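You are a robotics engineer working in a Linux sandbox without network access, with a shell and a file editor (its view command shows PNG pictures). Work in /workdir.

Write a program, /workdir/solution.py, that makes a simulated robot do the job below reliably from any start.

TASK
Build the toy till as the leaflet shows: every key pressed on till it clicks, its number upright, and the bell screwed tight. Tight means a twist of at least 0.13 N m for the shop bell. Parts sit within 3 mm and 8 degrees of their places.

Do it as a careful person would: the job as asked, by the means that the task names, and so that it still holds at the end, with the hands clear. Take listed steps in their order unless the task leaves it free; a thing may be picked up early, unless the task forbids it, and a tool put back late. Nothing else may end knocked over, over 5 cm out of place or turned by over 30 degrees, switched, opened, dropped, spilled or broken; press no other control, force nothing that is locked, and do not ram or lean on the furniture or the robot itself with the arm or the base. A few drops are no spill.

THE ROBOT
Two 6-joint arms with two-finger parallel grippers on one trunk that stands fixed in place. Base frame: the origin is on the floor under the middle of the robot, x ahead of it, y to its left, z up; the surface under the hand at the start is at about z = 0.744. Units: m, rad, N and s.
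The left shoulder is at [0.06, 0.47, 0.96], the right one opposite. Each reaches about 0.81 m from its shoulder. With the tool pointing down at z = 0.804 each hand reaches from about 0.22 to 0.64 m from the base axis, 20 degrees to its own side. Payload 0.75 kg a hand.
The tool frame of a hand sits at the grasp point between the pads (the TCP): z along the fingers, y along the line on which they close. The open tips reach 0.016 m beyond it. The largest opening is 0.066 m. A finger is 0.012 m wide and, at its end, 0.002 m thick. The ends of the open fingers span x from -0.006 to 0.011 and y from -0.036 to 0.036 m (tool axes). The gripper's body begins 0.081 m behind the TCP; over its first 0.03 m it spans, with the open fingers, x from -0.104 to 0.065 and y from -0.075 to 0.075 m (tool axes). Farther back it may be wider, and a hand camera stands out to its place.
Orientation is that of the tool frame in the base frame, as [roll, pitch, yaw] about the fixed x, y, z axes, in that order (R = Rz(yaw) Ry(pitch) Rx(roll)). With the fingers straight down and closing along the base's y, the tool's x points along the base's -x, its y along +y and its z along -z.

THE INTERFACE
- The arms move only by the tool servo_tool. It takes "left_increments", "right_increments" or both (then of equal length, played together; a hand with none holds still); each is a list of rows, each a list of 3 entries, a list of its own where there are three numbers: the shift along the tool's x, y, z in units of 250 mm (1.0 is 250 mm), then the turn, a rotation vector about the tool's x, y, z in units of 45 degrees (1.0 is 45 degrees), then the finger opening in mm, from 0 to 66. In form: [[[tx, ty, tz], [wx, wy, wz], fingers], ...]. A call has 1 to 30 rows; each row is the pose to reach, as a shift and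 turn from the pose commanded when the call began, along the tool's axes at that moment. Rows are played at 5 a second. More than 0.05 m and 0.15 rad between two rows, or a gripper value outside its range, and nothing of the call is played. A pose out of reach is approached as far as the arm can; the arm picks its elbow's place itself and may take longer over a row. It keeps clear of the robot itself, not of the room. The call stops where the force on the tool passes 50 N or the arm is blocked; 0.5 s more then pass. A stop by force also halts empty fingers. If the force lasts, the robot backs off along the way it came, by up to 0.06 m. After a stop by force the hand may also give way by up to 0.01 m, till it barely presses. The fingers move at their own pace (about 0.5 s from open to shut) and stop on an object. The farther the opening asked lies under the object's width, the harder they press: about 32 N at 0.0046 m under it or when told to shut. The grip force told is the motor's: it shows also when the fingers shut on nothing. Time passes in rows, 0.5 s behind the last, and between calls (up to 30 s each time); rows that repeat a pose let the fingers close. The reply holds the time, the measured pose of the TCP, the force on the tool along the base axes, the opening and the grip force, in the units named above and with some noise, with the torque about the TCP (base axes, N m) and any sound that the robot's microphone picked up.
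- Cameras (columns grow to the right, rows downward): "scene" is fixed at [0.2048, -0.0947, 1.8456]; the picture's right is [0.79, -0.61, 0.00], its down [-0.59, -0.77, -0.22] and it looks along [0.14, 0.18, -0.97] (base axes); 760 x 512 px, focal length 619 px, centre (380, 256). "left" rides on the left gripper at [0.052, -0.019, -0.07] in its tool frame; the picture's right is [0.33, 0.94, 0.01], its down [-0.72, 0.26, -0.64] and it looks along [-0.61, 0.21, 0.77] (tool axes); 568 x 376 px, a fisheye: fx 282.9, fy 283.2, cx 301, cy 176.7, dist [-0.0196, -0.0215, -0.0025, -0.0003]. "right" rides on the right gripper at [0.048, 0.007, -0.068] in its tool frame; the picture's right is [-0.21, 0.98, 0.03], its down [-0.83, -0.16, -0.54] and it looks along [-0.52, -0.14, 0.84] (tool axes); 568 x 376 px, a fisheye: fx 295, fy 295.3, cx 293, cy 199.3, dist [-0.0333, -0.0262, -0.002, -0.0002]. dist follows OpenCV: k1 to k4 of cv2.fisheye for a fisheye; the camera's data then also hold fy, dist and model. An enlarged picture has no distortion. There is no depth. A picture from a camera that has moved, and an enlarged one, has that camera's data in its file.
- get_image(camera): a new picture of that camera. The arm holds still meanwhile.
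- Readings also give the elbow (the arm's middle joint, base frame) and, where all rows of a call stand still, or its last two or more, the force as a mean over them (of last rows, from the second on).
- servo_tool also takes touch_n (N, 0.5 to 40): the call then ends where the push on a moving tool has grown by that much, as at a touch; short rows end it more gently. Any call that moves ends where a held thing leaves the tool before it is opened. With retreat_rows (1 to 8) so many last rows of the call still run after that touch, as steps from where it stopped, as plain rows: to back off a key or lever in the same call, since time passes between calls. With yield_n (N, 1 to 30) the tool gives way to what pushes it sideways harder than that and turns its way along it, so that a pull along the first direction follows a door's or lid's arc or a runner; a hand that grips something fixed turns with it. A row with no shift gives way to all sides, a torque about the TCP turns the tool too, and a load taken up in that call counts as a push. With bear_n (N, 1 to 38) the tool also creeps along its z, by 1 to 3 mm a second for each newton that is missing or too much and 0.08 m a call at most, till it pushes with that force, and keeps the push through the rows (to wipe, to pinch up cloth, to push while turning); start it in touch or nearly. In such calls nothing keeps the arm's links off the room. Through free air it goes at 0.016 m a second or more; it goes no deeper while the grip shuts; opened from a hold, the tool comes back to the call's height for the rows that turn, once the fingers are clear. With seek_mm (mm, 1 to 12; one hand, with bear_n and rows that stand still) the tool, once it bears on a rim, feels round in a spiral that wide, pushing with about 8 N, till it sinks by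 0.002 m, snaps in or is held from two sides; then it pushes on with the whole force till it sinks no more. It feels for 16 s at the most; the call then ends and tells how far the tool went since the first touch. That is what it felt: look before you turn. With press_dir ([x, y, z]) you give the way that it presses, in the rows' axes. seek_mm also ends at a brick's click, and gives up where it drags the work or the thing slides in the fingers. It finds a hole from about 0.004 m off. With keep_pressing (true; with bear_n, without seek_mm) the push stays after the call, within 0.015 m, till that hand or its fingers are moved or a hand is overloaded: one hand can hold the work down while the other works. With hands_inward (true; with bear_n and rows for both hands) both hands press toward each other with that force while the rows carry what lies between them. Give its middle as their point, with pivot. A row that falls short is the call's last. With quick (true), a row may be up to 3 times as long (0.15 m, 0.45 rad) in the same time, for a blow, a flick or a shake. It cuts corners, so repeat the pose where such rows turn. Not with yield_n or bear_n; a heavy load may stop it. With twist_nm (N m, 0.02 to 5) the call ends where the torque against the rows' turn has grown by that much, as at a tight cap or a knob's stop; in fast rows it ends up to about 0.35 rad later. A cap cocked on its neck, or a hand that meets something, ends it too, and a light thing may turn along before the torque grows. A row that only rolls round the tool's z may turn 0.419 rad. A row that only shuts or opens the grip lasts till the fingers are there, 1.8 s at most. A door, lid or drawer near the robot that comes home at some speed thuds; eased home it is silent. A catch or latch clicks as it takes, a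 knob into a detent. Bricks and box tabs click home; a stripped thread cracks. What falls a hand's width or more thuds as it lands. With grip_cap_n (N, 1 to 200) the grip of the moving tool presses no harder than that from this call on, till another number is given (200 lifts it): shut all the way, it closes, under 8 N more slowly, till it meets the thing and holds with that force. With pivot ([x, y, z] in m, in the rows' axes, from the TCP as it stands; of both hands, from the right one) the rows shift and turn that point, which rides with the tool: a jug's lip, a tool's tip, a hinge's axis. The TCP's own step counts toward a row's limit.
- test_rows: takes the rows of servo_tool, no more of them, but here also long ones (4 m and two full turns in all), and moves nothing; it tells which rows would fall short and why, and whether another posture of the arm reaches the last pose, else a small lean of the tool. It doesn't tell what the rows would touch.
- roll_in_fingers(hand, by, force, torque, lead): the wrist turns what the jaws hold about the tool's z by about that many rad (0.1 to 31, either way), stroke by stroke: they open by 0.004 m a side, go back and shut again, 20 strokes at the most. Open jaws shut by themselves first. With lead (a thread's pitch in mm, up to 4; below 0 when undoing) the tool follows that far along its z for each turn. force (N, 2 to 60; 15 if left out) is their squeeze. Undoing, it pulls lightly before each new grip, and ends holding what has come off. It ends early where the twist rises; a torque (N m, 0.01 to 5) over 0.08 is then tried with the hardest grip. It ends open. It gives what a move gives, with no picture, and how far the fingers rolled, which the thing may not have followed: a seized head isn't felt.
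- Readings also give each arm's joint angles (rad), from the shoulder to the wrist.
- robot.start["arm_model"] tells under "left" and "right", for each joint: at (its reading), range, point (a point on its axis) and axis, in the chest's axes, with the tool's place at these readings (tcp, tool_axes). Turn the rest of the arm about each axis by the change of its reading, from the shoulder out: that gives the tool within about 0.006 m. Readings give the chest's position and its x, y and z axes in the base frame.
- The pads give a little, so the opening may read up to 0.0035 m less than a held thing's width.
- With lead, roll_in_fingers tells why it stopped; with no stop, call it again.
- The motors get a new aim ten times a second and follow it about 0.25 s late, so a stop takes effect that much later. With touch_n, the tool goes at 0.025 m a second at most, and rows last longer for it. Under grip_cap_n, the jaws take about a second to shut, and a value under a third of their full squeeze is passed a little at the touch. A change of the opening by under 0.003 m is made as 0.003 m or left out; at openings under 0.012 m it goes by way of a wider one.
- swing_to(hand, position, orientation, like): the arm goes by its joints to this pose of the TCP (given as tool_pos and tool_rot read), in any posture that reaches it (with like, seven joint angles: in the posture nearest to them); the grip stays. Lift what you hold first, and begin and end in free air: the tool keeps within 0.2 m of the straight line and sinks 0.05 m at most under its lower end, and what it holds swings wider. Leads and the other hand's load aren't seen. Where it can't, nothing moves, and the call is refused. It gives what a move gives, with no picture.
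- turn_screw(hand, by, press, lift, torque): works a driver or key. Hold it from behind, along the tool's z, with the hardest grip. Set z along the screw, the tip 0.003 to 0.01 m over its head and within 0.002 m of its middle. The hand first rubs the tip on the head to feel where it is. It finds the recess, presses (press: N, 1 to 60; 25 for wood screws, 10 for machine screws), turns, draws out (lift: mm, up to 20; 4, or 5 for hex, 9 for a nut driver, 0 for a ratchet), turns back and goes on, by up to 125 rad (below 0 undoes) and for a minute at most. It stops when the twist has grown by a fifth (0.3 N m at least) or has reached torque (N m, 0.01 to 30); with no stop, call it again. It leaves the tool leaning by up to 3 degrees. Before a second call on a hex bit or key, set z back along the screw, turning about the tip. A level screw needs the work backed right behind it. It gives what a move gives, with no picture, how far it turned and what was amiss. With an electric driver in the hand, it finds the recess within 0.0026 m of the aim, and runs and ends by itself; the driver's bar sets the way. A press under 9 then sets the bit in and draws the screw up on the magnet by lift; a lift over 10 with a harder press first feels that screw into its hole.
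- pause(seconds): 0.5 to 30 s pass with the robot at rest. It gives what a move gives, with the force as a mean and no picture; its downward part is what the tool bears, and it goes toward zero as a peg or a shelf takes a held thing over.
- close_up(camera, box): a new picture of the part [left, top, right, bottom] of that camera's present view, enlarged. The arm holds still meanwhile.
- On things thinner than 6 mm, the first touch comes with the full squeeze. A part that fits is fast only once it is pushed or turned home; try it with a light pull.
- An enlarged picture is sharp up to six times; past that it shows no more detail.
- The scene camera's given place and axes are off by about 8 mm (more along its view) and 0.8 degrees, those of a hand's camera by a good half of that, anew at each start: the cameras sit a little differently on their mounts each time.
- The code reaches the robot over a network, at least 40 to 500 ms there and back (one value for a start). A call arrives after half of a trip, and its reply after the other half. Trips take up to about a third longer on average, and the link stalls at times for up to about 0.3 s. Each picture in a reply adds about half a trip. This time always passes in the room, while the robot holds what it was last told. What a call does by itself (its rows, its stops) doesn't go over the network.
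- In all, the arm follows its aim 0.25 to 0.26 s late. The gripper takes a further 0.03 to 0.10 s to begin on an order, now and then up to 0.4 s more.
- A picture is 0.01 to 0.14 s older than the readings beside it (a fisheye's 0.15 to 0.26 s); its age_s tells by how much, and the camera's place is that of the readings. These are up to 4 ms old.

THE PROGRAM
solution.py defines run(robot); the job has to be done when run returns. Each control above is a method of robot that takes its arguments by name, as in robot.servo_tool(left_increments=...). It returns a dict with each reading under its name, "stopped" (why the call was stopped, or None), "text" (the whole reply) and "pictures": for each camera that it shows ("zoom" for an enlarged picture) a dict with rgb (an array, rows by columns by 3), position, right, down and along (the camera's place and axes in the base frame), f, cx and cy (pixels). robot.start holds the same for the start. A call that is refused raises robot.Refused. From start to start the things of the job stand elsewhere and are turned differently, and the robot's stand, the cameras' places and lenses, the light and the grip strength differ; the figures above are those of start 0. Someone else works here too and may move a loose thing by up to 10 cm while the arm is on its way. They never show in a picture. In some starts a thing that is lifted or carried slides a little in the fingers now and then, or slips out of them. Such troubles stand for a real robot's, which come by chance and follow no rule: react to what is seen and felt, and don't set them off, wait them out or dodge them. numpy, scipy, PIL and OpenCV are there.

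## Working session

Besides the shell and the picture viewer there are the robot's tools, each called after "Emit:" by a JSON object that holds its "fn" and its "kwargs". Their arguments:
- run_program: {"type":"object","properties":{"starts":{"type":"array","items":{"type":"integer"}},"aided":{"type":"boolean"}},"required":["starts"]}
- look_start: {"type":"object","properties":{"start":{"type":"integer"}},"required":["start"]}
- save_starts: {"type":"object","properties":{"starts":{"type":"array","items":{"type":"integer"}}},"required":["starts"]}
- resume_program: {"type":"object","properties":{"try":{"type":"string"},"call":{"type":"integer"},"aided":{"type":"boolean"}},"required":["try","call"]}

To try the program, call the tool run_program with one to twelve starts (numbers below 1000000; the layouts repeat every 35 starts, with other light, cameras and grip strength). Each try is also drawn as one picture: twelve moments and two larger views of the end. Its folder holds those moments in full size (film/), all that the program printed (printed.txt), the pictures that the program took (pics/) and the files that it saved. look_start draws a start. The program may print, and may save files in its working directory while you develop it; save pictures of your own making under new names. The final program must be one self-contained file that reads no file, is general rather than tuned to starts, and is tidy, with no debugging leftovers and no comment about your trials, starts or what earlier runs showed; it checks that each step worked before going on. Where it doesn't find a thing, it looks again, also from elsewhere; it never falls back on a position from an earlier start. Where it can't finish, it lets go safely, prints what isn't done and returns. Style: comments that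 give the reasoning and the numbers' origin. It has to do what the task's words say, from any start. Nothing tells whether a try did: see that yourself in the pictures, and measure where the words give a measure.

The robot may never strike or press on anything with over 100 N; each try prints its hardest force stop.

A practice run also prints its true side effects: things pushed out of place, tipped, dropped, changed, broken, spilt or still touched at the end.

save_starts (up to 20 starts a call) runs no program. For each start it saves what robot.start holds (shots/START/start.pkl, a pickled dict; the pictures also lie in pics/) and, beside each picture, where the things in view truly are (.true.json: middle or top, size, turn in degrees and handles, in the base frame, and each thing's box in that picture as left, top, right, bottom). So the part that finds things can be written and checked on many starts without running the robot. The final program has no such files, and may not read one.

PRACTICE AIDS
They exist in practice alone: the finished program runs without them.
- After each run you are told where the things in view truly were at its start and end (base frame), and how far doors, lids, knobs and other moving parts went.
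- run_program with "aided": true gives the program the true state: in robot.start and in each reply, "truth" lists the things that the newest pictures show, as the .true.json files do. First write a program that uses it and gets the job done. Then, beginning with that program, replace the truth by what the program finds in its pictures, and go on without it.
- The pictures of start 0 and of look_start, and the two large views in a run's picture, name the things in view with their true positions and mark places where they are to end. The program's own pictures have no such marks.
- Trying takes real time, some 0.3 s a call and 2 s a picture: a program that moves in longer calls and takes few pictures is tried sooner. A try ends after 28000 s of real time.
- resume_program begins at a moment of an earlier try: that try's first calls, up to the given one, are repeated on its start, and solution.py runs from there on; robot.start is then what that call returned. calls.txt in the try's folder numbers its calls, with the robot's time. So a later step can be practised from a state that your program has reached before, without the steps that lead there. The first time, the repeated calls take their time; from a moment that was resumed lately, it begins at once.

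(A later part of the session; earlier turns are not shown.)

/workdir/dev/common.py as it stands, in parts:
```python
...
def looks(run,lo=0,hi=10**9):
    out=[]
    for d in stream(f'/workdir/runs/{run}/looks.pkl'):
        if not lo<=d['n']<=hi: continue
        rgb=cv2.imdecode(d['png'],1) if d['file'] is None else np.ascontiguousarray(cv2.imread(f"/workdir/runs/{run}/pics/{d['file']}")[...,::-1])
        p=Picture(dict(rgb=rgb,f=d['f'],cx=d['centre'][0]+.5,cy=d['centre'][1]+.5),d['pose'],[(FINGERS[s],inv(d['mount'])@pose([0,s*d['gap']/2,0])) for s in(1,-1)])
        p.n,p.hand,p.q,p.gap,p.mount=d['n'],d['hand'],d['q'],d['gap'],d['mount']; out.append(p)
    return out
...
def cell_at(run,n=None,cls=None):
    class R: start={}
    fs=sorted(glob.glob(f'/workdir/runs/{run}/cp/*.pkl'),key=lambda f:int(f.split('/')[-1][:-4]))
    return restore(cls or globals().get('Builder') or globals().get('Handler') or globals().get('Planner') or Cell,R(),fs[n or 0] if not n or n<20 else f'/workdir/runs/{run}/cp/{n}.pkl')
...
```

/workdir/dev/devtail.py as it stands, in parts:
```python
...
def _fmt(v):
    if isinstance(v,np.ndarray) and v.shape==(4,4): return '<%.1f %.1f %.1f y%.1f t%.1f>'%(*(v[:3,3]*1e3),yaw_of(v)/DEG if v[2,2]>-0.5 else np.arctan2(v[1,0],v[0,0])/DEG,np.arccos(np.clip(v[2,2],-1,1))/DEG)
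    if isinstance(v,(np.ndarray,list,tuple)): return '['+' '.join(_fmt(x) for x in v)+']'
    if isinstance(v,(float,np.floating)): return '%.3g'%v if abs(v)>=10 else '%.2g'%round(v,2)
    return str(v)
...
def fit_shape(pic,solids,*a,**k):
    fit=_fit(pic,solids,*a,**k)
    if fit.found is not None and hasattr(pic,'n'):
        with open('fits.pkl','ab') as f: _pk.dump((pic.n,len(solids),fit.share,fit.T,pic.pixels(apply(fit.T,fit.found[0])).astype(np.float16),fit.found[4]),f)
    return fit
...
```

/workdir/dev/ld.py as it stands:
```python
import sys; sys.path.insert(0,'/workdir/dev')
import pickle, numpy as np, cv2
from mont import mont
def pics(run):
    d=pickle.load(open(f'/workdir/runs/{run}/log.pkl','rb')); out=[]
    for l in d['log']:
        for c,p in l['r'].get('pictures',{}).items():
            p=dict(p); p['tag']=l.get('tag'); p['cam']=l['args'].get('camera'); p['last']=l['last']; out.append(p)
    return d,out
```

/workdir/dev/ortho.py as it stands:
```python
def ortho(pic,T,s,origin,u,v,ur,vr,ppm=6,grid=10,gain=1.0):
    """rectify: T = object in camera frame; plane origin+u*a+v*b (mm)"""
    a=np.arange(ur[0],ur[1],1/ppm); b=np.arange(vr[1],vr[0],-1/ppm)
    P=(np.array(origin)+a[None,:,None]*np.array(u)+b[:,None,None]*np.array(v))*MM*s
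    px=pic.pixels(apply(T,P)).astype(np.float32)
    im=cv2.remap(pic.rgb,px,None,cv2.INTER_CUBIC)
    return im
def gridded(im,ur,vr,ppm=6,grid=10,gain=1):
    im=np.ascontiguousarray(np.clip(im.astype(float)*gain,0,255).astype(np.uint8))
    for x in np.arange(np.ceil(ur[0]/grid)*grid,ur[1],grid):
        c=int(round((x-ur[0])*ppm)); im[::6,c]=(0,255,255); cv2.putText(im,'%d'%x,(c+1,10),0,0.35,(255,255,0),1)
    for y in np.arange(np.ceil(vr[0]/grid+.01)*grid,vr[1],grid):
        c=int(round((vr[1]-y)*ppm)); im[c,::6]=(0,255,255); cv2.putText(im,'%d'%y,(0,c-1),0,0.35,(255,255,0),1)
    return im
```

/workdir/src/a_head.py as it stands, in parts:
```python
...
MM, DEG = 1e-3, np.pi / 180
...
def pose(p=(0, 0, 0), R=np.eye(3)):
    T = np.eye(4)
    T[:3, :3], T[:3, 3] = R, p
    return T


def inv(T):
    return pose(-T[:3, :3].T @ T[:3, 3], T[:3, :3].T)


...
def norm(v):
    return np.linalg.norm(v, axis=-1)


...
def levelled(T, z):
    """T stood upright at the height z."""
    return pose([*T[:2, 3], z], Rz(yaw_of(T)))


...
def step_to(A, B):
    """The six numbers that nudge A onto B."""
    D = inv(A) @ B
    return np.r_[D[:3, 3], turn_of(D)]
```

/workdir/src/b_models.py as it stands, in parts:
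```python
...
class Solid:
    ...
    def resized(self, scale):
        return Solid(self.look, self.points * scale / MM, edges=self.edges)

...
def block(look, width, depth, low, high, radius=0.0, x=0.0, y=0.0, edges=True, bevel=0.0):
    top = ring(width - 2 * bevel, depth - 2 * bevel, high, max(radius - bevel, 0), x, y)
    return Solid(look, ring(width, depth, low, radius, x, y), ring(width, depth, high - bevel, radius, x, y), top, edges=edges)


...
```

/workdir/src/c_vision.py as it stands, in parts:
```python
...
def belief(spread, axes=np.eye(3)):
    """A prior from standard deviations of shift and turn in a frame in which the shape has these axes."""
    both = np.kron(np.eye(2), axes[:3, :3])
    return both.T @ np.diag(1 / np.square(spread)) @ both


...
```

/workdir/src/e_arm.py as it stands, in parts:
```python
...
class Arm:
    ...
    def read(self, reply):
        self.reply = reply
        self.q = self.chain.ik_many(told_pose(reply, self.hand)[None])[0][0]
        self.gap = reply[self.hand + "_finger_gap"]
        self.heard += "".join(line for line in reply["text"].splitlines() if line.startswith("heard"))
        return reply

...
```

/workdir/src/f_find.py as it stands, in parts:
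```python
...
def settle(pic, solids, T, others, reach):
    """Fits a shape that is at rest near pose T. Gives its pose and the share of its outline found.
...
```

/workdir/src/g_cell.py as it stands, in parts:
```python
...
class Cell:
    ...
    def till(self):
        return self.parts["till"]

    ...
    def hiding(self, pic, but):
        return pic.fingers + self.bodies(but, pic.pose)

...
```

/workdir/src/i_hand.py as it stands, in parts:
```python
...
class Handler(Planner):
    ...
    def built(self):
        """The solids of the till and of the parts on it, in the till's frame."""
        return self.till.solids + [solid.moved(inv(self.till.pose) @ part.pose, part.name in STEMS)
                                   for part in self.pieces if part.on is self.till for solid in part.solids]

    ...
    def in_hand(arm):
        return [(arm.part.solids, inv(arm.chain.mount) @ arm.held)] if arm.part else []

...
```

View /tmp/a.png

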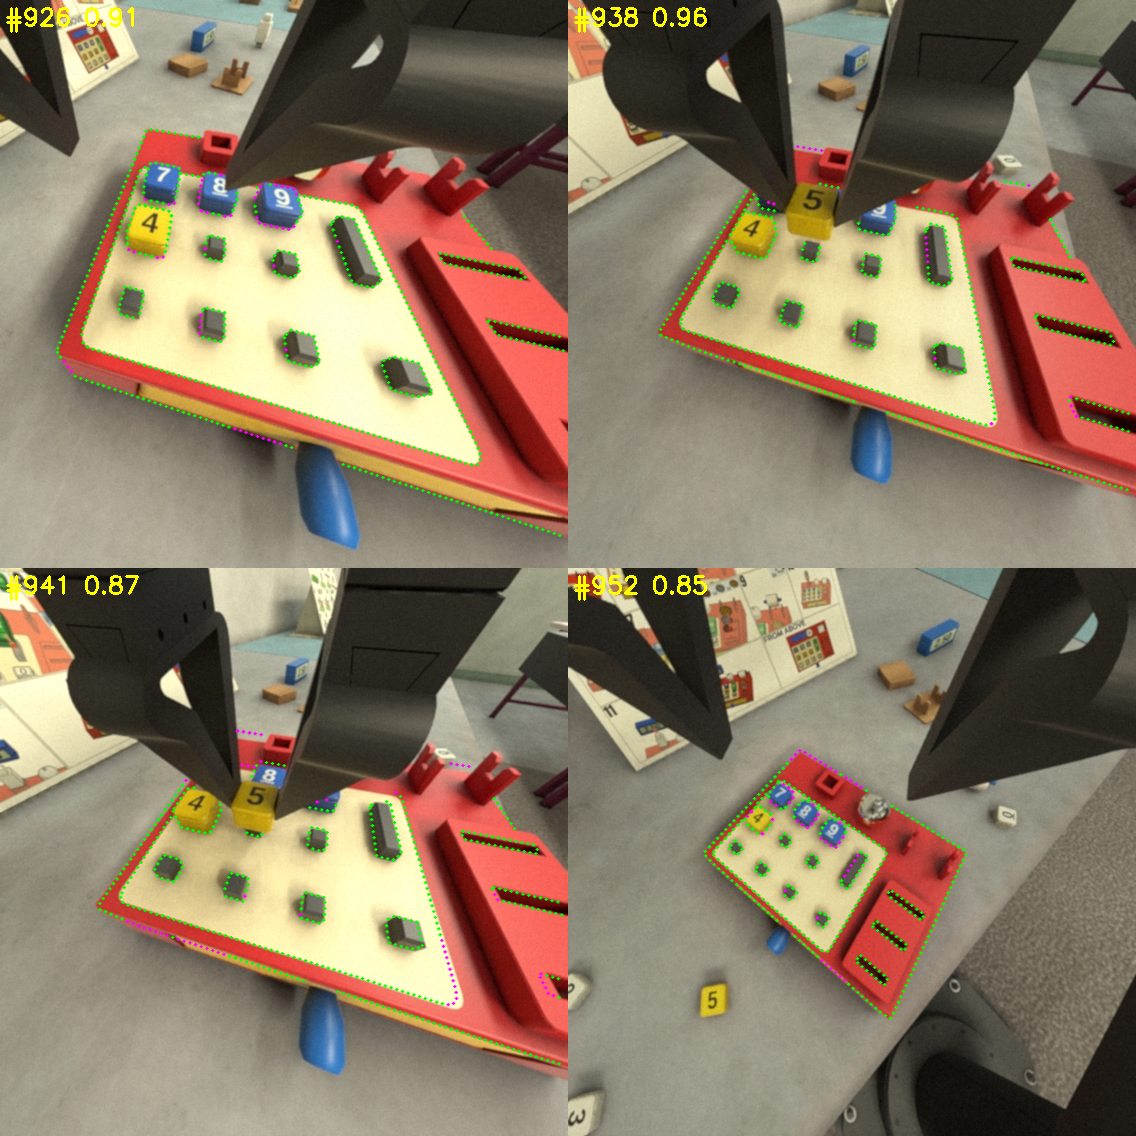

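```bash
cd /workdir && cat src/c_vision.py; sed -n '/^def settle(/,/^def locate/p' src/f_find.py; sed -n '/^def belief/,/^def /p' src/f_find.py src/a_head.py
```

```text
# ---------------------------------------------------------------- fitting shapes to pictures

class Picture:
    """An enlarged (so undistorted) picture, with the best estimate of its camera's pose."""

    def __init__(self, data, camera_pose, fingers=()):
        self.rgb, self.pose, self.fingers = data["rgb"], camera_pose, list(fingers)
        self.f, self.centre = data["f"], np.array([data["cx"], data["cy"]]) - 0.5
        self.size = np.array(self.rgb.shape[1::-1])
        # In logarithms, light and colour cast drop out of the step across an edge.
        self.log = np.log(cv2.GaussianBlur(self.rgb.astype(np.float32), (0, 0), 0.7) + 12)
        self.blurs = {}

    def blurred(self, sigma):
        if sigma not in self.blurs:
            self.blurs[sigma] = cv2.GaussianBlur(self.log, (0, 0), sigma)
        return self.blurs[sigma]

    def forget(self):
        """Drops the image and keeps its geometry."""
        self.rgb = self.log = self.blurs = None

    def pixels(self, points):
        """Pixels of points given in the camera's frame."""
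        return points[..., :2] / np.maximum(points[..., 2:], MM) * self.f + self.centre

    def rays(self, pixels):
        flat = (pixels - self.centre) / self.f
        return np.concatenate([flat, np.ones_like(flat[..., :1])], -1)

    def inside(self, pixels, margin=0):
        return np.all((pixels >= margin) & (pixels <= self.size - 1 - margin), -1)


def sample(image, pixels):
    flat = pixels.reshape(pixels.shape[0], -1, 2).astype(np.float32)
    out = cv2.remap(image, flat, None, cv2.INTER_LINEAR, borderMode=cv2.BORDER_REPLICATE)
    return out.reshape(pixels.shape[:-1] + image.shape[2:])


def first_hits(rays, bodies):
    """Depth and number of the first solid on each camera ray; bodies are (solids, pose)."""
    depth, which, count = np.full(len(rays), np.inf), np.full(len(rays), -1), 0
    for solids, T in bodies:
        origin, ways = inv(T)[:3, 3], rays @ T[:3, :3]
        along = unit(ways)
        for solid in solids:
            to = solid.middle - origin
            near = np.flatnonzero(to @ to - (along @ to) ** 2 < solid.radius ** 2)
            if len(near):
                rate = ways[near] @ solid.planes[:, :3].T + 1e-15
                t = -(solid.planes[:, :3] @ origin + solid.planes[:, 3]) / rate
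                enter, leave = np.where(rate < 0, t, 0).max(1), np.where(rate > 0, t, np.inf).min(1)
                hit = (enter < leave) & (enter < depth[near])
                depth[near[hit]], which[near[hit]] = enter[hit], count
            count += 1
    return depth, which


def outline(pic, body, others, spacing):
    """Points on the visible outlines of a body's solids: model points, picture normals, owners."""
    solids, T = body
    points, normals, owners = [np.zeros((0, 3))], [np.zeros((0, 2))], [np.zeros(0, int)]
    for k, solid in enumerate(solids):
        corners = apply(T, solid.points)
        if solid.look is None or corners[:, 2].min() < 5 * MM:
            continue
        px = pic.pixels(corners)
        a = cv2.convexHull(px.astype(np.float32), returnPoints=False)[:, 0]
        b = np.roll(a, -1)
        length = norm(px[b] - px[a]) + 1e-9
        ends = np.cumsum(length)
        at = np.arange(spacing / 2, min(ends[-1], 4000 * spacing), spacing)
        side = np.searchsorted(ends, at)
        a, b, share = a[side], b[side], 1 - (ends[side] - at) / length[side]
        share = share * corners[a, 2] / (share * corners[a, 2] + (1 - share) * corners[b, 2])
        points.append(solid.points[a] + share[:, None] * (solid.points[b] - solid.points[a]))
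        normals.append((px[b] - px[a])[:, ::-1] * [1, -1] / length[side, None])
        owners.append(np.full(len(at), k))
    points, normals, owners = np.vstack(points), np.vstack(normals), np.concatenate(owners)
    keep = pic.inside(pic.pixels(apply(T, points)), 4)
    points, normals, owners = points[keep], normals[keep], owners[keep]
    seen = apply(T, points)
    px, n = pic.pixels(seen), len(points)
    bodies = [body] + list(others)
    depth, which = first_hits(pic.rays(np.vstack([px - 1.5 * normals, px + 3 * normals])), bodies)
    looks = np.array([s.look or "" for b in bodies for s in b[0]] + ["behind"])
    # An edge counts where its own colour lies inside, and outside another one that is no nearer.
    keep = (looks[which[:n]] == looks[owners]) & (looks[which[n:]] != looks[owners])
    keep &= depth[n:] > seen[:, 2] * (1 - 12 / pic.f) - MM
    keep &= np.array([s.edges for s in solids])[owners]
    return points[keep], normals[keep], owners[keep]


def edge_strength(step, weights):
    """How well colour steps (inside less outside) suit each point's look; 1 is a clear edge."""
    shape = (len(weights),) + (1,) * (step.ndim - 2)
    signed = np.sum(step * weights[:, :3].reshape(*shape, 3), -1)
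    return signed + weights[:, 3].reshape(shape) * norm(step)


def best_shift(pic, px, normals, weights, reach):
    """The shift of the whole outline, up to reach pixels, that puts it on the clearest edges."""
    some = slice(None, None, max(1, len(px) // 160))
    px, normals, weights = px[some], normals[some], weights[some]
    grain = max(reach / 14, 1.5)
    log = pic.blurred(0.75 * 1.5 ** round(np.log(grain / 1.5) / np.log(1.5)))
    line = np.arange(-round(reach / grain), round(reach / grain) + 1) * grain
    shifts = np.stack(np.meshgrid(line, line), -1).reshape(-1, 2)
    at, side = px[:, None] + shifts, grain * normals[:, None]
    strength = edge_strength(sample(log, at - side) - sample(log, at + side), weights)
    score = np.mean(np.clip(strength, -0.5, 1.5) * pic.inside(at), 0)
    score *= 1 - 0.15 * (norm(shifts) / reach) ** 2
    return shifts[score.argmax()], grain, score.max()


def edge_peaks(pic, px, normals, weights, reach):
    """Offsets and strengths of the edges met along each normal, within reach pixels."""
    line = np.arange(-reach - 3, reach + 4)
    at = px[:, None] + line[:, None] * normals[:, None]
    along = normals[:, None, ::-1] * [-1, 1]
    profile = sum(sample(pic.log, at + k * along) for k in (-1.5, 0, 1.5)) / 3
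    step = (profile[:, :-4] + profile[:, 1:-3] - profile[:, 3:-1] - profile[:, 4:]) / 2
    strength = edge_strength(step, weights)
    a, b, c = strength[:, :-2], strength[:, 1:-1], strength[:, 2:]
    peak = (b >= a) & (b > c) & (b > 0.35) & pic.inside(at[:, 3:-3], 2)
    offsets = line[3:-3] + np.clip(0.5 * (a - c) / np.minimum(a - 2 * b + c, -1e-9), -0.5, 0.5)
    return offsets, np.where(peak, np.minimum(b, 1.5), 0)


class Fit:
    """A shape's pose in the camera's frame, the share of its outline found, and how sure the pose is."""

    def __init__(self, T, share=0.0, information=np.zeros((6, 6)), found=None):
        self.T, self.share, self.information, self.found = T, share, information, found


def belief(spread, axes=np.eye(3)):
    """A prior from standard deviations of shift and turn in a frame in which the shape has these axes."""
    both = np.kron(np.eye(2), axes[:3, :3])
    return both.T @ np.diag(1 / np.square(spread)) @ both


def fit_shape(pic, solids, guess, prior, reach, others=(), slack=0.25 * MM):
    """Moves the guessed pose till the shape's outlines lie on the picture's edges.

    prior: how sure the guess is (inverse covariance of shift and turn in the shape's axes);
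    reach: how far off the guess may be, across the view; others: bodies that may hide it.
    """
    T = guess
    points, normals, owners = outline(pic, (solids, T), others, 7)
    if len(points) < 12:
        return Fit(guess)
    looks = np.array([LOOKS.get(s.look, (0, 0, 0, 0)) for s in solids])
    seen = apply(T, points)
    per_m = pic.f / np.median(seen[:, 2])
    fine = max(slack * per_m, 0.7)
    shift, grain, _ = best_shift(pic, pic.pixels(seen), normals, looks[owners], reach * per_m)
    T = shifted(T, np.r_[shift / per_m, 0])
    wide = max(2.5 * grain, 4 * fine)
    for widths in ([wide, wide, wide * 0.7], np.geomspace(wide * 0.6, 1.5 * fine, 4), [1.5 * fine, fine, fine]):
        points, normals, owners = outline(pic, (solids, T), others, 6)
        if len(points) < 12:
            return Fit(guess)
        start = pic.pixels(apply(T, points))
        offsets, strengths = edge_peaks(pic, start, normals, looks[owners], int(2.5 * widths[0]) + 1)
        rows = np.arange(len(points))
        for width in widths:
            seen = apply(T, points)
            misses = offsets - np.sum((pic.pixels(seen) - start) * normals, 1)[:, None]
            merit = strengths * np.exp(-0.5 * (misses / (1.5 * width)) ** 2)
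            best = merit.argmax(1)
            miss, weight = misses[rows, best], np.minimum(merit[rows, best], 1)
            slope = np.c_[normals, -np.sum(normals * seen[:, :2], 1) / seen[:, 2]] * pic.f / seen[:, 2:]
            slope = slope @ T[:3, :3]
            J = np.c_[slope, np.cross(points, slope)]
            # Neighbouring points err alike, so about four of them count as one reading.
            Jw = J * (weight / (4 * width * fine))[:, None]
            information = Jw.T @ J
            T = nudge(T, np.linalg.solve(information + prior, Jw.T @ miss + prior @ step_to(T, guess)))
    good = (strengths[rows, best] > 0) & (np.abs(miss) < 2 * fine)
    found = points, normals, owners, start + offsets[rows, best, None] * normals, good
    return Fit(T, good.mean(), information, found)
def settle(pic, solids, T, others, reach):
    """Fits a shape that is at rest near pose T. Gives its pose and the share of its outline found.

    The cameras' tilt is good to 0.01 rad, and their height is better known than a small outline tells it.
    """
    radius = max(norm(solid.points[:, :2]).max() for solid in solids)
    for slack in (0.8 * MM, 0.3 * MM):
        spread = max(reach, 3 * MM)
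        prior = belief([spread, spread, 0.015 * radius, 0.01, 0.01, min(spread / radius, 0.2)], T)
        fit = fit_shape(pic, solids, inv(pic.pose) @ T, prior, reach, others, slack)
        T, reach = pic.pose @ fit.T, 1.5 * MM
    return T, fit.share


def settle_lying(pic, part, T, others, reach):
    """settle, for a part that can only have slid and turned on what it lies on."""
    F, share = settle(pic, part.solids, T, others, reach)
    R = Rz(yaw_of(F @ inv(T))) @ T[:3, :3]
    middle = on_level(pic, pic.pixels(apply(inv(pic.pose) @ F, part.middle)), apply(T, part.middle)[2])
    return pose(middle - R @ part.middle, R), share


def locate(pic, part, pixel, reach, level, rests, others):
```

```bash
cd /workdir && cat dev/common.py | cut -c1-260; grep -n "calib\|scale" runs/030_start61/notes.txt | head
```

```text
import sys,time,glob; sys.path.insert(0,'/workdir/dev')
from ld import *
for f in sorted(glob.glob('/workdir/src/[a-y]_*.py'))+['/workdir/dev/ba.py']: exec(compile(open(f).read(),f,'exec'))
np.set_printoptions(precision=1,suppress=True,linewidth=200)
def fing(ch,gap): return [(FINGERS[s],inv(ch.mount)@pose([0,s*gap/2,0])) for s in(1,-1)]
def calpic(p,CH):
    h=p['cam']; c=CH[h]; q=c.ik_many(toolT(p['last'],h)[None])[0][0]
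    pic=Picture(p,c.fk(q+c.offsets)@c.mount); pic.others=fing(c,p['last'][h+'_finger_gap']); return pic
exec(open('/workdir/dev/ortho.py').read())
def note(*a): pass
def stream(path):
    out=[]
    with open(path,'rb') as f:
        while True:
            try: out.append(pickle.load(f))
            except EOFError: return out
def looks(run,lo=0,hi=10**9):
    out=[]
    for d in stream(f'/workdir/runs/{run}/looks.pkl'):
        if not lo<=d['n']<=hi: continue
        rgb=cv2.imdecode(d['png'],1) if d['file'] is None else np.ascontiguousarray(cv2.imread(f"/workdir/runs/{run}/pics/{d['file']}")[...,::-1])
        p=Picture(dict(rgb=rgb,f=d['f'],cx=d['centre'][0]+.5,cy=d['centre'][1]+.5),d['pose'],[(FINGERS[s],inv(d['mount'])@pose([0,s*d['gap']/2,0])) for s in(1,-1)])
        p.n,p.hand,p.q,p.gap,p.mount=d['n'],d['hand'],d['q'],d['gap'],d['mount']; out.append(p)
    return out
def start_of(run):
    st,d=pickle.load(open(sorted(glob.glob(f'/workdir/runs/{run}/cp/*.pkl'),key=lambda f:int(f.split('/')[-1][:-4]))[0],'rb'))
    for p in st['pictures'].values(): p['rgb']=np.zeros(p['shape'],np.uint8)
    return st,d[1]
import json
NAMES={'till body':'till','cash insert':'drawer','display post':'post','price display':'display','paper roll':'roll','gold play coin':'gold','silver play coin':'silver','brown play coin':'brown',**{f'number {w} key':str(i) for i,w in enumerate('zero one two th
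def truth(s,till):
    T={NAMES[t['name']]:pose([*t['centre'][:2],t['foot_top_z'][0]],Rz(t['yaw']*DEG)) for t in json.load(open(glob.glob(f'/workdir/shots/{s}/pics/*scene.true.json')[0]))['things']}
    return {k:till@inv(T['till'])@v for k,v in T.items()}
class D(dict): __getattr__=dict.get
def adjust(make,par,O,free=None,its=9,reach=.008):
    """O: [pic,guess,scale,others,prior]"""
    for it in range(its):
        sl=(1.0 if it<its/3 else 0.5 if it<its*2/3 else 0.25)*MM; F=[]
        for pic,g,s,oth,pr in O:
            f=fit_shape(pic,[x.resized(s) for x in make(D(par))],g,pr,reach,oth,sl); f.guess,f.prior=g,pr; F.append(f)
        par,sd,r=bundle(lambda p:make(D(p)),par,free or list(par),[(o[0],f,o[2]) for o,f in zip(O,F) if f.share>.4],sig=0.7,slack=sl)
    print(round(r,2),' '.join(f'{k}={par[k]:.2f}({sd[k]:.2f})' for k in sd),np.round([f.share*100 for f in F]).astype(int))
    return par,F
_t=open('/workdir/dev/devtail.py').read(); _pk=pickle; _ST={}
exec(_t[_t.index('def _fmt'):_t.index('def note')]+_t[_t.index('def restore'):_t.index('_run=run')])
def cell_at(run,n=None,cls=None):
    class R: start={}
    fs=sorted(glob.glob(f'/workdir/runs/{run}/cp/*.pkl'),key=lambda f:int(f.split('/')[-1][:-4]))
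    return restore(cls or globals().get('Builder') or globals().get('Handler') or globals().get('Planner') or Cell,R(),fs[n or 0] if not n or n<20 else f'/workdir/runs/{run}/cp/{n}.pkl')
def mapimg(c):
    im=np.zeros(GRID+(3,),np.uint8); im[c.floor]=(90,90,90); im[c.clutter>c.table+MM]=(150,100,40)
    h=c.heights(); im[h>c.table+MM]=(60,120,220)
    if getattr(c,'site',None) is not None: cv2.polylines(im,[cv2.convexHull(np.int32(np.stack(cells_of(c.footprint(c.site))[::-1],-1)))],True,(255,255,0))
    im=np.ascontiguousarray(im[::-1,::-1])
    for p in c.parts.values():
        if p.pose is not None: i,j=cells_of(p.pose[:3,3]); cv2.putText(im,p.name[:3],(int(GRID[1]-j-3),int(GRID[0]-i+3)),0,0.35,(255,255,255))
    return im[60:430,130:770]
1:#51 56s calibrated 14 0.98 0.96 <539.5 -81.3 731.0 y-103.3 t0.0> [[2.5 -1.3 3.9 -8.6 36.7 37.2] [-15.2 -6.6 12.4 48.8 31.9 15.3]]
```

```bash
cd /workdir && grep CHECKP runs/030_start61/notes.txt | tail -9 | head -3; cat > /tmp/t.py <<'E'
exec(open('/workdir/dev/common.py').read())
r='030_start61'; c=cell_at(r,935); arm=c.arms['left']
print(_fmt(c.till.pose), c.scale, c.table)
for p in looks(r,926,965):
    if p.n not in (926,938,941,962,965): continue
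    others=c.hiding(p,[c.till]+[q for q in c.pieces if q.on is c.till])+(c.in_hand(arm) if p.n>930 else [])
    T=c.till.pose
    for slack,reach in ((0.8*MM,8*MM),(0.3*MM,1.5*MM),(0.3*MM,1.5*MM)):
        f=fit_shape(p,c.built(),inv(p.pose)@T,belief([8*MM,8*MM,2*MM,.01,.01,.06],T),reach,others,slack); T=p.pose@f.T
        print(p.n,'%.2f'%f.share,step_to(c.till.pose,T)*1e3)
    T=c.till.pose
    for slack,reach in ((0.8*MM,8*MM),(0.3*MM,1.5*MM),(0.3*MM,1.5*MM)):
        f=fit_shape(p,c.built(),inv(p.pose)@T,belief([8*MM,8*MM,2*MM,.0005,.0005,.06] if reach>2*MM else [8*MM,8*MM,2*MM,.01,.01,.06],T),reach,others,slack); T=p.pose@f.T
        print('   stiff',p.n,'%.2f'%f.share,step_to(c.till.pose,T)*1e3)
E
OMP_NUM_THREADS=1 python3 /tmp/t.py; sed -n '/^LOOKS/,/^DRAWER/p' src/b_models.py | cut -c1-200
```

```text
#912 1062s CHECKPOINT held 4
#927 1082s CHECKPOINT before 5
#935 1092s CHECKPOINT held 5
<403.5 12.7 730.7 y-165.4 t0.2> 0.9769637091610335 0.7309792786654237
926 0.99 [-0.   0.   0.1  0.2  0.9  0.1]
926 0.91 [-0.  -0.  -0.  -0.  -0.2 -0. ]
926 0.91 [ 0.  -0.  -0.  -0.  -0.2 -0. ]
   stiff 926 0.99 [-0.  -0.   0.1  0.   0.  -0.2]
   stiff 926 0.91 [ 0.  -0.  -0.  -0.  -0.2 -0. ]
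   stiff 926 0.91 [ 0.  -0.  -0.  -0.  -0.2 -0. ]
938 0.96 [-0.3  2.2  0.6 34.1  8.4  4.3]
938 0.77 [-0.6  2.5  0.9 41.1 11.3  5.7]
938 0.77 [-0.6  2.5  0.9 41.9 11.4  5.6]
   stiff 938 0.96 [ 0.   0.  -0.1  0.  -0.   0.4]
   stiff 938 0.77 [-0.6  2.3  0.8 37.9 11.   5.9]
   stiff 938 0.77 [-0.6  2.5  0.9 41.7 11.4  5.6]
941 0.87 [-1.1  2.3  0.  46.  18.9 13.2]
941 0.59 [-1.6  3.2  0.6 64.6 21.6 11.1]
941 0.57 [-1.6  3.4  0.8 69.9 21.3  9.4]
   stiff 941 0.99 [-0.2 -0.7 -0.9 -0.  -0.  -0.5]
   stiff 941 0.93 [-0.2 -0.7 -1.  -0.4 -0.5 -0.5]
   stiff 941 0.93 [-0.2 -0.7 -1.  -0.5 -0.5 -0.5]
962 0.88 [-0.5  3.   0.7 44.7 14.   8.6]
962 0.64 [-1.   3.5  1.1 56.5 18.7 10.7]
962 0.64 [-1.1  3.6  1.1 58.  18.9 10.6]
   stiff 962 0.97 [ 0.1  0.1 -0.2 -0.  -0.   0.5]
   stiff 962 0.91 [ 0.2  0.1 -0.2 -0.8 -1.   0.4]
   stiff 962 0.91 [ 0.2  0.1 -0.2 -0.8 -1.1  0.4]
965 0.98 [-0.1 -0.  -0.4  0.1  0.   0.2]
965 0.93 [-0.1 -0.1 -0.5 -0.4 -0.5  0.3]
965 0.93 [-0.1 -0.1 -0.5 -0.4 -0.5  0.3]
   stiff 965 0.98 [-0.1 -0.  -0.4  0.  -0.   0.2]
   stiff 965 0.93 [-0.1 -0.1 -0.5 -0.4 -0.5  0.3]
   stiff 965 0.93 [-0.1 -0.1 -0.5 -0.4 -0.5  0.3]
LOOKS = {
    "red": (2, -2, 0, 0), "cream": (-2, 2, 0, 0), "dark": (-2.5, 0, 0, 0), "shade": (-2, -2, 0, 0),
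    "blue": (-2, 0, 2, 0), "yellow": (0, 2, -2, 0), "green": (-2.5, 2.5, 0, 0), "wood": (3, 0, -3, 0),
    "brown": (0, 0, 0, 3), "grey": (0, 0, 0, 7), "chrome": (0, 0, 0, 10),
}


class Solid:
    """A convex piece of a shape, from points in mm. Without a look it only hides or is in the way."""

    def __init__(self, look, *rings, edges=True):
        self.look, self.edges, self.points = look, edges, np.vstack(rings) * MM
        self.planes = np.unique(ConvexHull(self.points).equations.round(7), axis=0)
        self.middle = (self.points.min(0) + self.points.max(0)) / 2
        self.radius = norm(self.points - self.middle).max()

    def resized(self, scale):
        return Solid(self.look, self.points * scale / MM, edges=self.edges)

    def moved(self, T, edges=True):
        return Solid(self.look, apply(T, self.points) / MM, edges=self.edges and edges)


def ring(width, depth, z, radius=0.0, x=0.0, y=0.0):
    """A level rectangle with rounded corners."""
    arc = np.linspace(0, np.pi / 2, 4 if radius else 1)
    return np.array([(x + sx * (width / 2 + radius * (np.cos(a) - 1)), y + sy * (depth / 2 + radius * (np.sin(a) - 1)), z)
                     for sx in (1, -1) for sy in (1, -1) for a in arc])


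def circle(radius, at, axis=2, middle=(0, 0, 0), count=32):
    a = np.arange(count) * 2 * np.pi / count
    return np.roll(np.c_[radius * np.cos(a), radius * np.sin(a), np.full(count, at)], axis + 1, 1) + middle


def block(look, width, depth, low, high, radius=0.0, x=0.0, y=0.0, edges=True, bevel=0.0):
    top = ring(width - 2 * bevel, depth - 2 * bevel, high, max(radius - bevel, 0), x, y)
    return Solid(look, ring(width, depth, low, radius, x, y), ring(width, depth, high - bevel, radius, x, y), top, edges=edges)


def lathed(look, profile, axis=2, middle=(0, 0, 0), edges=True):
    """A round solid from (radius, place along the axis) pairs."""
    count = 32 if max(profile)[0] > 10 else 16
    return Solid(look, *[circle(radius, at, axis, middle, count) for radius, at in profile], edges=edges)


def edge_points(solids, spacing=8 * MM):
    """Points along the edges of solids, for telling what they would touch."""
    ends = np.vstack([s.points[ConvexHull(s.points).simplices[:, [0, 1, 1, 2, 2, 0]].reshape(-1, 2)] for s in solids])
    points = np.vstack([s.points for s in solids] + [np.linspace(a, b, 2 + int(norm(b - a) / spacing)) for a, b in ends])
    return points[np.unique(np.rint(points / spacing), axis=0, return_index=True)[1]]


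# Sizes are in mm at the kit's middle size; all parts grow or shrink by one factor, found at the start.
# They are the parts' own, measured from camera pictures. The till's frame: x to the right,
# y to the back, z up from the middle of its underside. A part in its place has the same axes.
DECK, STEM_TOP, SLOT_TOP, SOCKET_TOP, STUD_TOP, FORK_TOP, SILL = 50.0, 58.1, 61.45, 63.5, 71.0, 77.6, 6.0
KEY_ROWS = ("789", "456", "1230")                    # the leaflet's view from above, back row first
STEMS = {name: ((-84, -48, -12, 26)[column], 13.9 - 36 * row)
         for row, names in enumerate(KEY_ROWS) for column, name in enumerate(names)}
STEMS["total"] = (26, -4.1)
SLOTS = {"brown": (-64.1, 26), "silver": (-34.1, 30), "gold": (-4.1, 34)}     # y, and the coin's diameter
SOCKET, STUD, FORKS = (-48, 59.9), (10, 57.9), (78, 51.9)


def till_solids():
    solids = [Solid("red", ring(217, 161, 0, 1), ring(220, 164, 2.8, 2), ring(220, 164, 48.1, 2), ring(216.6, 160.6, 49.8, 1)),
              block("cream", 146.5, 110.6, 49.8, DECK, 5.3, -29, -22)]
    solids += [block("dark", 8.75, 35.65 if name == "total" else 8.75, DECK, STEM_TOP, 0, *at) for name, at in STEMS.items()]
    solids += [block("dark", size + 0.7, 5.63, SLOT_TOP, SLOT_TOP + 0.02, 0, 80, y) for y, size in SLOTS.values()]
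    solids += [block("red", 4, 27, 49.8, FORK_TOP, 0, FORKS[0] + dx, FORKS[1], False) for dx in (-20, 20)]
    return solids + [block("red", 44, 84, 49.8, SLOT_TOP, 3, 80, -34, False),
                     block("red", 26, 26, 49.8, SOCKET_TOP, 3, *SOCKET, False), block(None, 9, 9, 49.8, STUD_TOP, 3, *STUD)]


def finger(side):
    """One finger at zero opening, in the tool's frame: the tapered end, whose outline is fitted, and its root."""
    flip = np.array([1, side, 1])
    tip = np.array([(x, y, 16.3) for x in (-1.7, 8.3) for y in (0, 1.7)]) * flip
    waist = np.array([(-13.8, 3.3, -18), (17, 3.3, -18), (-13, 17, -18), (15, 17.1, -18)]) * flip
    return [Solid("dark", tip, waist),
            Solid("dark", waist, ring(58, 21, -42, 0, 0, 15) * flip, ring(58, 20, -58, 0, 0, 16) * flip,
                  ring(40, 19, -77, 0, 0, 16.5) * flip, edges=False)]


TILL = till_solids()
FINGERS = {side: finger(side) for side in (1, -1)}
FINGERTIP = np.array([3.3, 0, 16.3]) * MM            # midway between the ends of the fingers
GRIPPER = [block(None, 44, 152, -101, -77), block(None, 64, 64, -220, -85, 0, -6),          # rail, motors
           Solid(None, ring(16, 46, -94, 0, -96), ring(80, 46, -118, 0, -76), ring(50, 46, -140, 0, -62))]
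FINGER_POINTS = np.vstack([FINGERS[1][0].points, edge_points(FINGERS[1][:1], 6 * MM), edge_points(FINGERS[1][1:], 14 * MM)])
GRIPPER_POINTS, CAMERA_POINTS = edge_points(GRIPPER, 20 * MM), edge_points([block(None, 30, 30, -26, 8, 6, 4)], 12 * MM)
```

```bash
cd /workdir && cat src/b_parts.py | cut -c1-220; sed -n '/^def levelled/,/^def /p' src/a_head.py
```

```text
# The printed signs as pen strokes: x,y in mm on the key's top, strokes parted by semicolons.
STROKES = {
    "0": "0,5 2,4 3,1 3,-1 2,-4 0,-5 -2,-4 -3,-1 -3,1 -2,4 0,5; -4,-7.3 4,-7.3",
    "1": "-2,3 0,5 0,-5; -2,-5 2,-5",
    "2": "-3,3 -2,5 1,5 3,3 2,0 -2,-3 -3,-5 3,-5",
    "3": "-3,3 -1,5 1,5 3,3 2,1 0,0 2,-1 3,-3 1,-5 -1,-5 -3,-3",
    "4": "2,-5 2,5 1,5 -3.5,-2.7 3.5,-2.7",
    "5": "2.5,5 -2,5 -3,0 0,1 2,0 3,-2 2,-4.5 0,-5 -3,-4",
    "6": "3,4 1,5 -1,5 -3,1 -3,-2 -1,-5 1,-5 3,-2 2,1 -1,1 -3,-1; -4,-7.3 4,-7.3",
    "7": "-3,5 3,5 0,-1 -1,-5",
    "8": "0,0 2,1 3,3 1,5 -1,5 -3,3 -2,1 2,-1 3,-3 1,-5 -1,-5 -3,-3 -2,-1 0,0; -4,-7.3 4,-7.3",
    "9": "-3,-4 -1,-5 1,-5 3,-1 3,2 1,5 -1,5 -3,2 -2,-1 1,-1 3,1; -4,-7.3 4,-7.3",
    "total": "-4.5,2.6 4.5,2.6; -4.5,-2.6 4.5,-2.6",
}
X, Y, Z = np.eye(3)


def sign_image(name):
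    """The sign at 2 px a mm, 18 mm square."""
    image = np.zeros((144, 144), np.float32)
    for stroke in STROKES[name].split(";"):
        points = np.array([pair.split(",") for pair in stroke.split()], float)
        cv2.polylines(image, [np.int32(points * 8 + 72)], False, 1, 10 if points[0, 1] < -7 else 16)
    return cv2.GaussianBlur(cv2.resize(image, (36, 36), interpolation=cv2.INTER_AREA), (0, 0), 0.8)


SIGNS = {name: sign_image(name) for name in STROKES}


def turns(axis, count, flip=None):
    """Equal turns about an axis; with flip, each also after a half turn about that other axis."""
    flips = [np.eye(3)] if flip is None else [np.eye(3), turn(flip * np.pi)]
    return np.array([pose(R=turn(axis * 2 * np.pi * k / count) @ F) for F in flips for k in range(count)])


class Part:
    """One piece of the kit: its shape, how it is held, where it belongs, and where it is.

    grips: (point, closing axis, width, how far the fingertips pass the point), in mm;
    twins: turns that leave it as good as it was; lookalikes: turns that leave its outline as it was;
    rests: the ways it can lie, as (turn, the yaw after which that repeats), the usual one first.
    """

    def __init__(self, name, colour, scale, solids, place, grips, rests, twins=turns(Z, 1), lookalikes=turns(Z, 1)):
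        self.name, self.colour, self.scale = name, colour, scale
        self.solids = [solid.resized(scale) for solid in solids]
        self.points = np.vstack([solid.points for solid in self.solids])
        self.points = self.points[ConvexHull(self.points).vertices]
        self.middle = (self.points.min(0) + self.points.max(0)) / 2
        self.radius = norm(self.points - self.middle).max()
        self.place = pose(np.array(place) * MM * scale)
        self.twins, self.lookalikes = twins, lookalikes
        # A grasp is the tool's pose in the part's frame: each grip from every side, but no two that twins make alike.
        self.grasps, self.widths = np.zeros((0, 4, 4)), []
        for (point, axis, width, beyond), way, angle in itertools.product(grips, (1, -1), np.arange(0, 360, 7.5)):
            R = turn(axis * angle * DEG) @ np.c_[np.cross(way * axis, -Z if axis[2] == 0 else Y), way * axis, -Z if axis[2] == 0 else Y]
            tip = FINGERTIP * [name != "bell", 1, 1]             # the bell has to turn on the wrist's own axis
            grasp = pose((point + R[:, 2] * beyond) * MM * scale - R @ tip, R)
            if not np.any(np.abs((twins @ grasp)[:, None] - self.grasps).max((2, 3)) < 1e-6):
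                self.grasps, self.widths = np.r_[self.grasps, [grasp]], np.r_[self.widths, width * MM * scale]
        self.rests = [(pose([0, 0, -(self.points @ R[2]).min()], R), period * DEG) for R, period in rests]
        self.done = self.clicked = False
        self.lose()

    def lose(self):
        """pose: where it is; score: how good that sighting was; on: the rack or the till, if it rides on one."""
        self.pose, self.score, self.on = None, 0.0, None

    def __str__(self):
        return f"key {self.name}" if self.name in STEMS else f"{self.name} coin" if self.name in SLOTS else self.name


def kit(scale):
    """The till, the rack in which the coins come, and then the pieces in the leaflet's order."""
    level, on_side, on_end = np.eye(3), Rx(90 * DEG), Ry(90 * DEG)
    parts = [Part("till", "red", scale, TILL, (0, 0, 0),
                  [((*STEMS[name], 55), axis, 8.75, 3) for name, axis in (("total", X), ("9", X), ("9", Y), ("6", X), ("6", Y))],
                  [(level, 360)]),
             Part("rack", "wood", scale, [block("wood", 151.3, 41.4, 0, 13, 3, bevel=0.5)], (0, 0, 0), [], [(level, 180)])]

    shape = [block("yellow", 150, 112, 3, 34, 5.5), block("yellow", 150, 112, 2, 3, 1.5), block(None, 146, 108, 0, 2),
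             lathed("blue", ((6.4, -56), (9.1, -72.5), (6.6, -77.5)), 1, (0, 0, 18))]
    shape += [block("shade", 45.5, 103.2, 34, 34.02, 0, x) for x in (-48.85, 0, 48.85)]
    grips = [((0, y, 20), X, 51.8, 4) for y in (-24, -12, 0)]                           # across both dividers
    grips += [((x, y, 22), Y, 4, 3) for x, y in ((-49, -54), (49, -54), (0, 54))]       # by the front or back wall
    grips += [((x, 0, 22), X, 3, 3) for x in (-73.3, 73.3)]                             # by a side wall
    parts.append(Part("drawer", "yellow", scale, shape, (0, -24, SILL), grips, [(level, 360)], lookalikes=turns(Z, 2)))

    dome = [(17 * np.cos(a), 5.5 + 9.3 * np.sin(a)) for a in np.linspace(0, 1.4, 6)]
    shape = [lathed("chrome", ((17, -7), (17, 5.5))), lathed("chrome", dome, edges=False),
             lathed("chrome", ((2.5, 14.5), (3.1, 20), (2, 21.4)), edges=False)]
    parts.append(Part("bell", "chrome", scale, shape, (*STUD, 65.4), [((0, 0, 0), Y, 34, 3.5)], [(level, 1)], turns(Z, 24)))

    for name in [*"".join(KEY_ROWS), "total"]:
        colour = "green" if name == "total" else "blue" if name in "789" else "yellow" if name in "456" else "grey"
        shape = [block(colour, 20.85, 56.85 if name == "total" else 20.85, -7.5, 7.5, 2.85, bevel=1)]
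        common = name, colour, scale, shape, (*STEMS[name], DECK + 7.5)
        if name == "total":
            parts.append(Part(*common, [((0, 0, 0), X, 21, 3.5), ((0, 0, 0), Y, 57, 3.5)], [(level, 180), (on_end, 180)],
                              turns(Z, 2), turns(Z, 2, X)))
        else:
            parts.append(Part(*common, [((0, 0, 0), axis, 21, 3.5) for axis in (X, Y)], [(level, 90), (on_side, 180)],
                              lookalikes=turns(Z, 4, X)))

    for name, colour in (("brown", "brown"), ("silver", "grey"), ("gold", "brown")):
        y, r = SLOTS[name][0], SLOTS[name][1] / 2
        shape = [lathed(colour, ((r - 0.7, -2.5), (r, -1.8), (r, 1.8), (r - 0.7, 2.5)), 1)]
        parts.append(Part(name, colour, scale, shape, (80, y, DECK + r), [((0, 0, 0), Y, 5, -2.5), ((0, 0, 0), X, 2 * r, -2.5)],
                          [(on_side, 1), (level, 180)], turns(Y, 48, Z)))
        coin = parts[-1]                             # gripped by its rim, a standing coin is squeezed out of the fingers
        safe = (coin.widths < 0.01) | (np.abs(coin.grasps[:, 1, 2]) > 0.55)
        coin.grasps, coin.widths = coin.grasps[safe], coin.widths[safe]

    shape = [lathed("grey", ((15.8, -16), (15.8, 16)), 0), lathed("blue", ((3, -28), (3.9, -27), (3.9, 27), (3, 28)), 0)]
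    parts.append(Part("roll", "grey", scale, shape, (*FORKS, 70.6), [((0, 0, 0), Y, 31.6, 7)], [(level, 180)], turns(X, 2, Z)))

    shape = [Solid("grey", ring(19, 19, -21.4, 1), ring(22, 22, -19.9, 1.8), ring(22, 22, 17.3, 1.8), ring(19, 19, 18.8, 1)),
             block("grey", 14, 14, -33, -21.4), block("grey", 14, 14, 18.8, 33, bevel=2)]
    parts.append(Part("post", "grey", scale, shape, (*SOCKET, SOCKET_TOP + 21.4), [((0, 0, 3), Y, 22, 6)],
                      [(level, 90), (on_side, 360)], turns(Z, 4)))

    shape = [block("blue", 84, 24, -20, 20, 3, bevel=1.5)]
    parts.append(Part("display", "blue", scale, shape, (*SOCKET, SOCKET_TOP + 60.2), [((0, 0, 0), Y, 24, 3), ((0, 0, 0), Z, 40, 3)],
                      [(level, 180), (on_side, 180), (on_end, 180)], lookalikes=turns(Z, 2, X)))
    return {part.name: part for part in parts}
def levelled(T, z):
    """T stood upright at the height z."""
    return pose([*T[:2, 3], z], Rz(yaw_of(T)))


def overlap(a, b):
```

```bash
cd /workdir && cat dev/sub.py; cat > /tmp/t.py <<'E'
exec(open('/workdir/dev/common.py').read())
import re
FRONT=block(None,156,0.4,0,44,0,0,-82.2)
def settle2(pic, solids, T, others, reach, stiff):
    radius = max(norm(solid.points[:, :2]).max() for solid in solids)
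    for slack,tilt in ((0.8 * MM,stiff), (0.3 * MM,0.01)):
        spread = max(reach, 3 * MM)
        prior = belief([spread, spread, 0.015 * radius, tilt, tilt, min(spread / radius, 0.2)], T)
        fit = fit_shape(pic, solids, inv(pic.pose) @ T, prior, reach, others, slack)
        T, reach = pic.pose @ fit.T, 1.5 * MM
    return T, fit.share
R=[]
for run in sorted(glob.glob('/workdir/runs/030_*')):
    r=run.split('/')[-1]; txt=open(run+'/notes.txt').read().split('\n')
    for i,l in enumerate(txt):
        if 'CHECKPOINT held' in l and 'see_till' in txt[i+1]:
            n=int(l.split()[0][1:]); m=int(txt[i+1].split()[0][1:]); c=cell_at(r,n); arm=c.arms[c.busy]; p=looks(r,m,m)[0]
            others=c.hiding(p,[c.till]+[q for q in c.pieces if q.on is c.till])+c.in_hand(arm)
            T0=levelled(c.till.pose,c.till.pose[2,3]); S=c.built()+[FRONT.resized(c.scale)]
            a=settle(p,c.built(),c.till.pose,others,8*MM); b=settle2(p,S,T0,others,8*MM,0.01); d=settle2(p,S,T0,others,8*MM,0.001)
            R.append([a[1],b[1],d[1],np.arccos(d[0][2,2])*1e3,norm(step_to(b[0],d[0])[:3])*1e3])
            if min(R[-1][:3])<0.82 or R[-1][4]>0.3: print(r,m,arm.part.name,['%.2f'%v for v in R[-1]])
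R=np.array(R); np.set_printoptions(precision=3); print(len(R),R.mean(0),R.min(0),R.max(0))
E
OMP_NUM_THREADS=1 python3 /tmp/t.py
```

```text
def sub(p,a,b):
    import glob; p=glob.glob('/workdir/src/'+p+'*')[0] if '/' not in p else p
    s=open(p).read(); assert s.count(a)==1,(p,a,s.count(a)); open(p,'w').write(s.replace(a,b))
def subdef(p,name,new):
    """replaces a def (function or method) by new text"""
    import glob,re; p=glob.glob('/workdir/src/'+p+'*')[0]; L=open(p).read().split('\n')
    i=[k for k,l in enumerate(L) if re.match(r'\s*def '+name+r'\(',l)]; assert len(i)==1,(name,i); i=i[0]
    ind=len(L[i])-len(L[i].lstrip()); j=i+1
    while j<len(L) and (not L[j].strip() or len(L[j])-len(L[j].lstrip())>ind): j+=1
    while not L[j-1].strip(): j-=1
    L[i:j]=new.strip('\n').split('\n') if new else []
    if not new: del L[i]
    open(p,'w').write('\n'.join(L))
030_start36 1184 roll ['0.70', '0.70', '0.58', '31.51', '1.49']
030_start60 941 post ['0.77', '0.77', '0.77', '2.95', '0.03']
030_start61 938 5 ['0.77', '0.92', '0.92', '1.47', '0.00']
030_start61 962 5 ['0.64', '0.93', '0.93', '1.99', '0.00']
030_start61 987 5 ['0.62', '0.93', '0.93', '2.30', '0.00']
030_start61 1011 5 ['0.71', '0.92', '0.92', '2.24', '0.00']
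030_start61 1034 5 ['0.72', '0.92', '0.92', '1.45', '0.00']
030_start61 1059 5 ['0.69', '0.92', '0.92', '1.74', '0.00']
030_start61 1082 5 ['0.64', '0.92', '0.92', '1.88', '0.00']
030_start63 712 1 ['0.73', '0.73', '0.73', '10.66', '0.07']
030_start63 835 brown ['0.81', '0.81', '0.81', '5.15', '0.00']
030_start63 858 silver ['0.82', '0.82', '0.82', '6.52', '0.02']
030_start63 905 roll ['0.82', '0.82', '0.81', '9.16', '0.04']
030_start63 956 display ['0.82', '0.82', '0.81', '1.82', '0.00']
030_start64 406 drawer ['0.74', '0.74', '0.74', '9.22', '0.67']
030_start64 611 7 ['0.82', '0.83', '0.82', '7.44', '0.20']
030_start64 689 4 ['0.81', '0.81', '0.82', '5.41', '0.07']
030_start65 883 post ['0.82', '0.82', '0.82', '2.06', '0.01']
030_start66 928 post ['0.79', '0.79', '0.79', '0.62', '0.00']
030_start66 951 display ['0.78', '0.78', '0.78', '2.83', '0.01']
030_start67 785 1 ['0.72', '0.72', '0.72', '8.68', '0.04']
030_start67 952 gold ['0.81', '0.81', '0.82', '6.35', '0.00']
030_start67 1004 post ['0.73', '0.73', '0.73', '7.14', '0.03']
136 [0.887 0.899 0.898 4.6   0.034] [0.616 0.695 0.581 0.62  0.001] [ 0.983  0.983  0.987 31.514  1.487]
```

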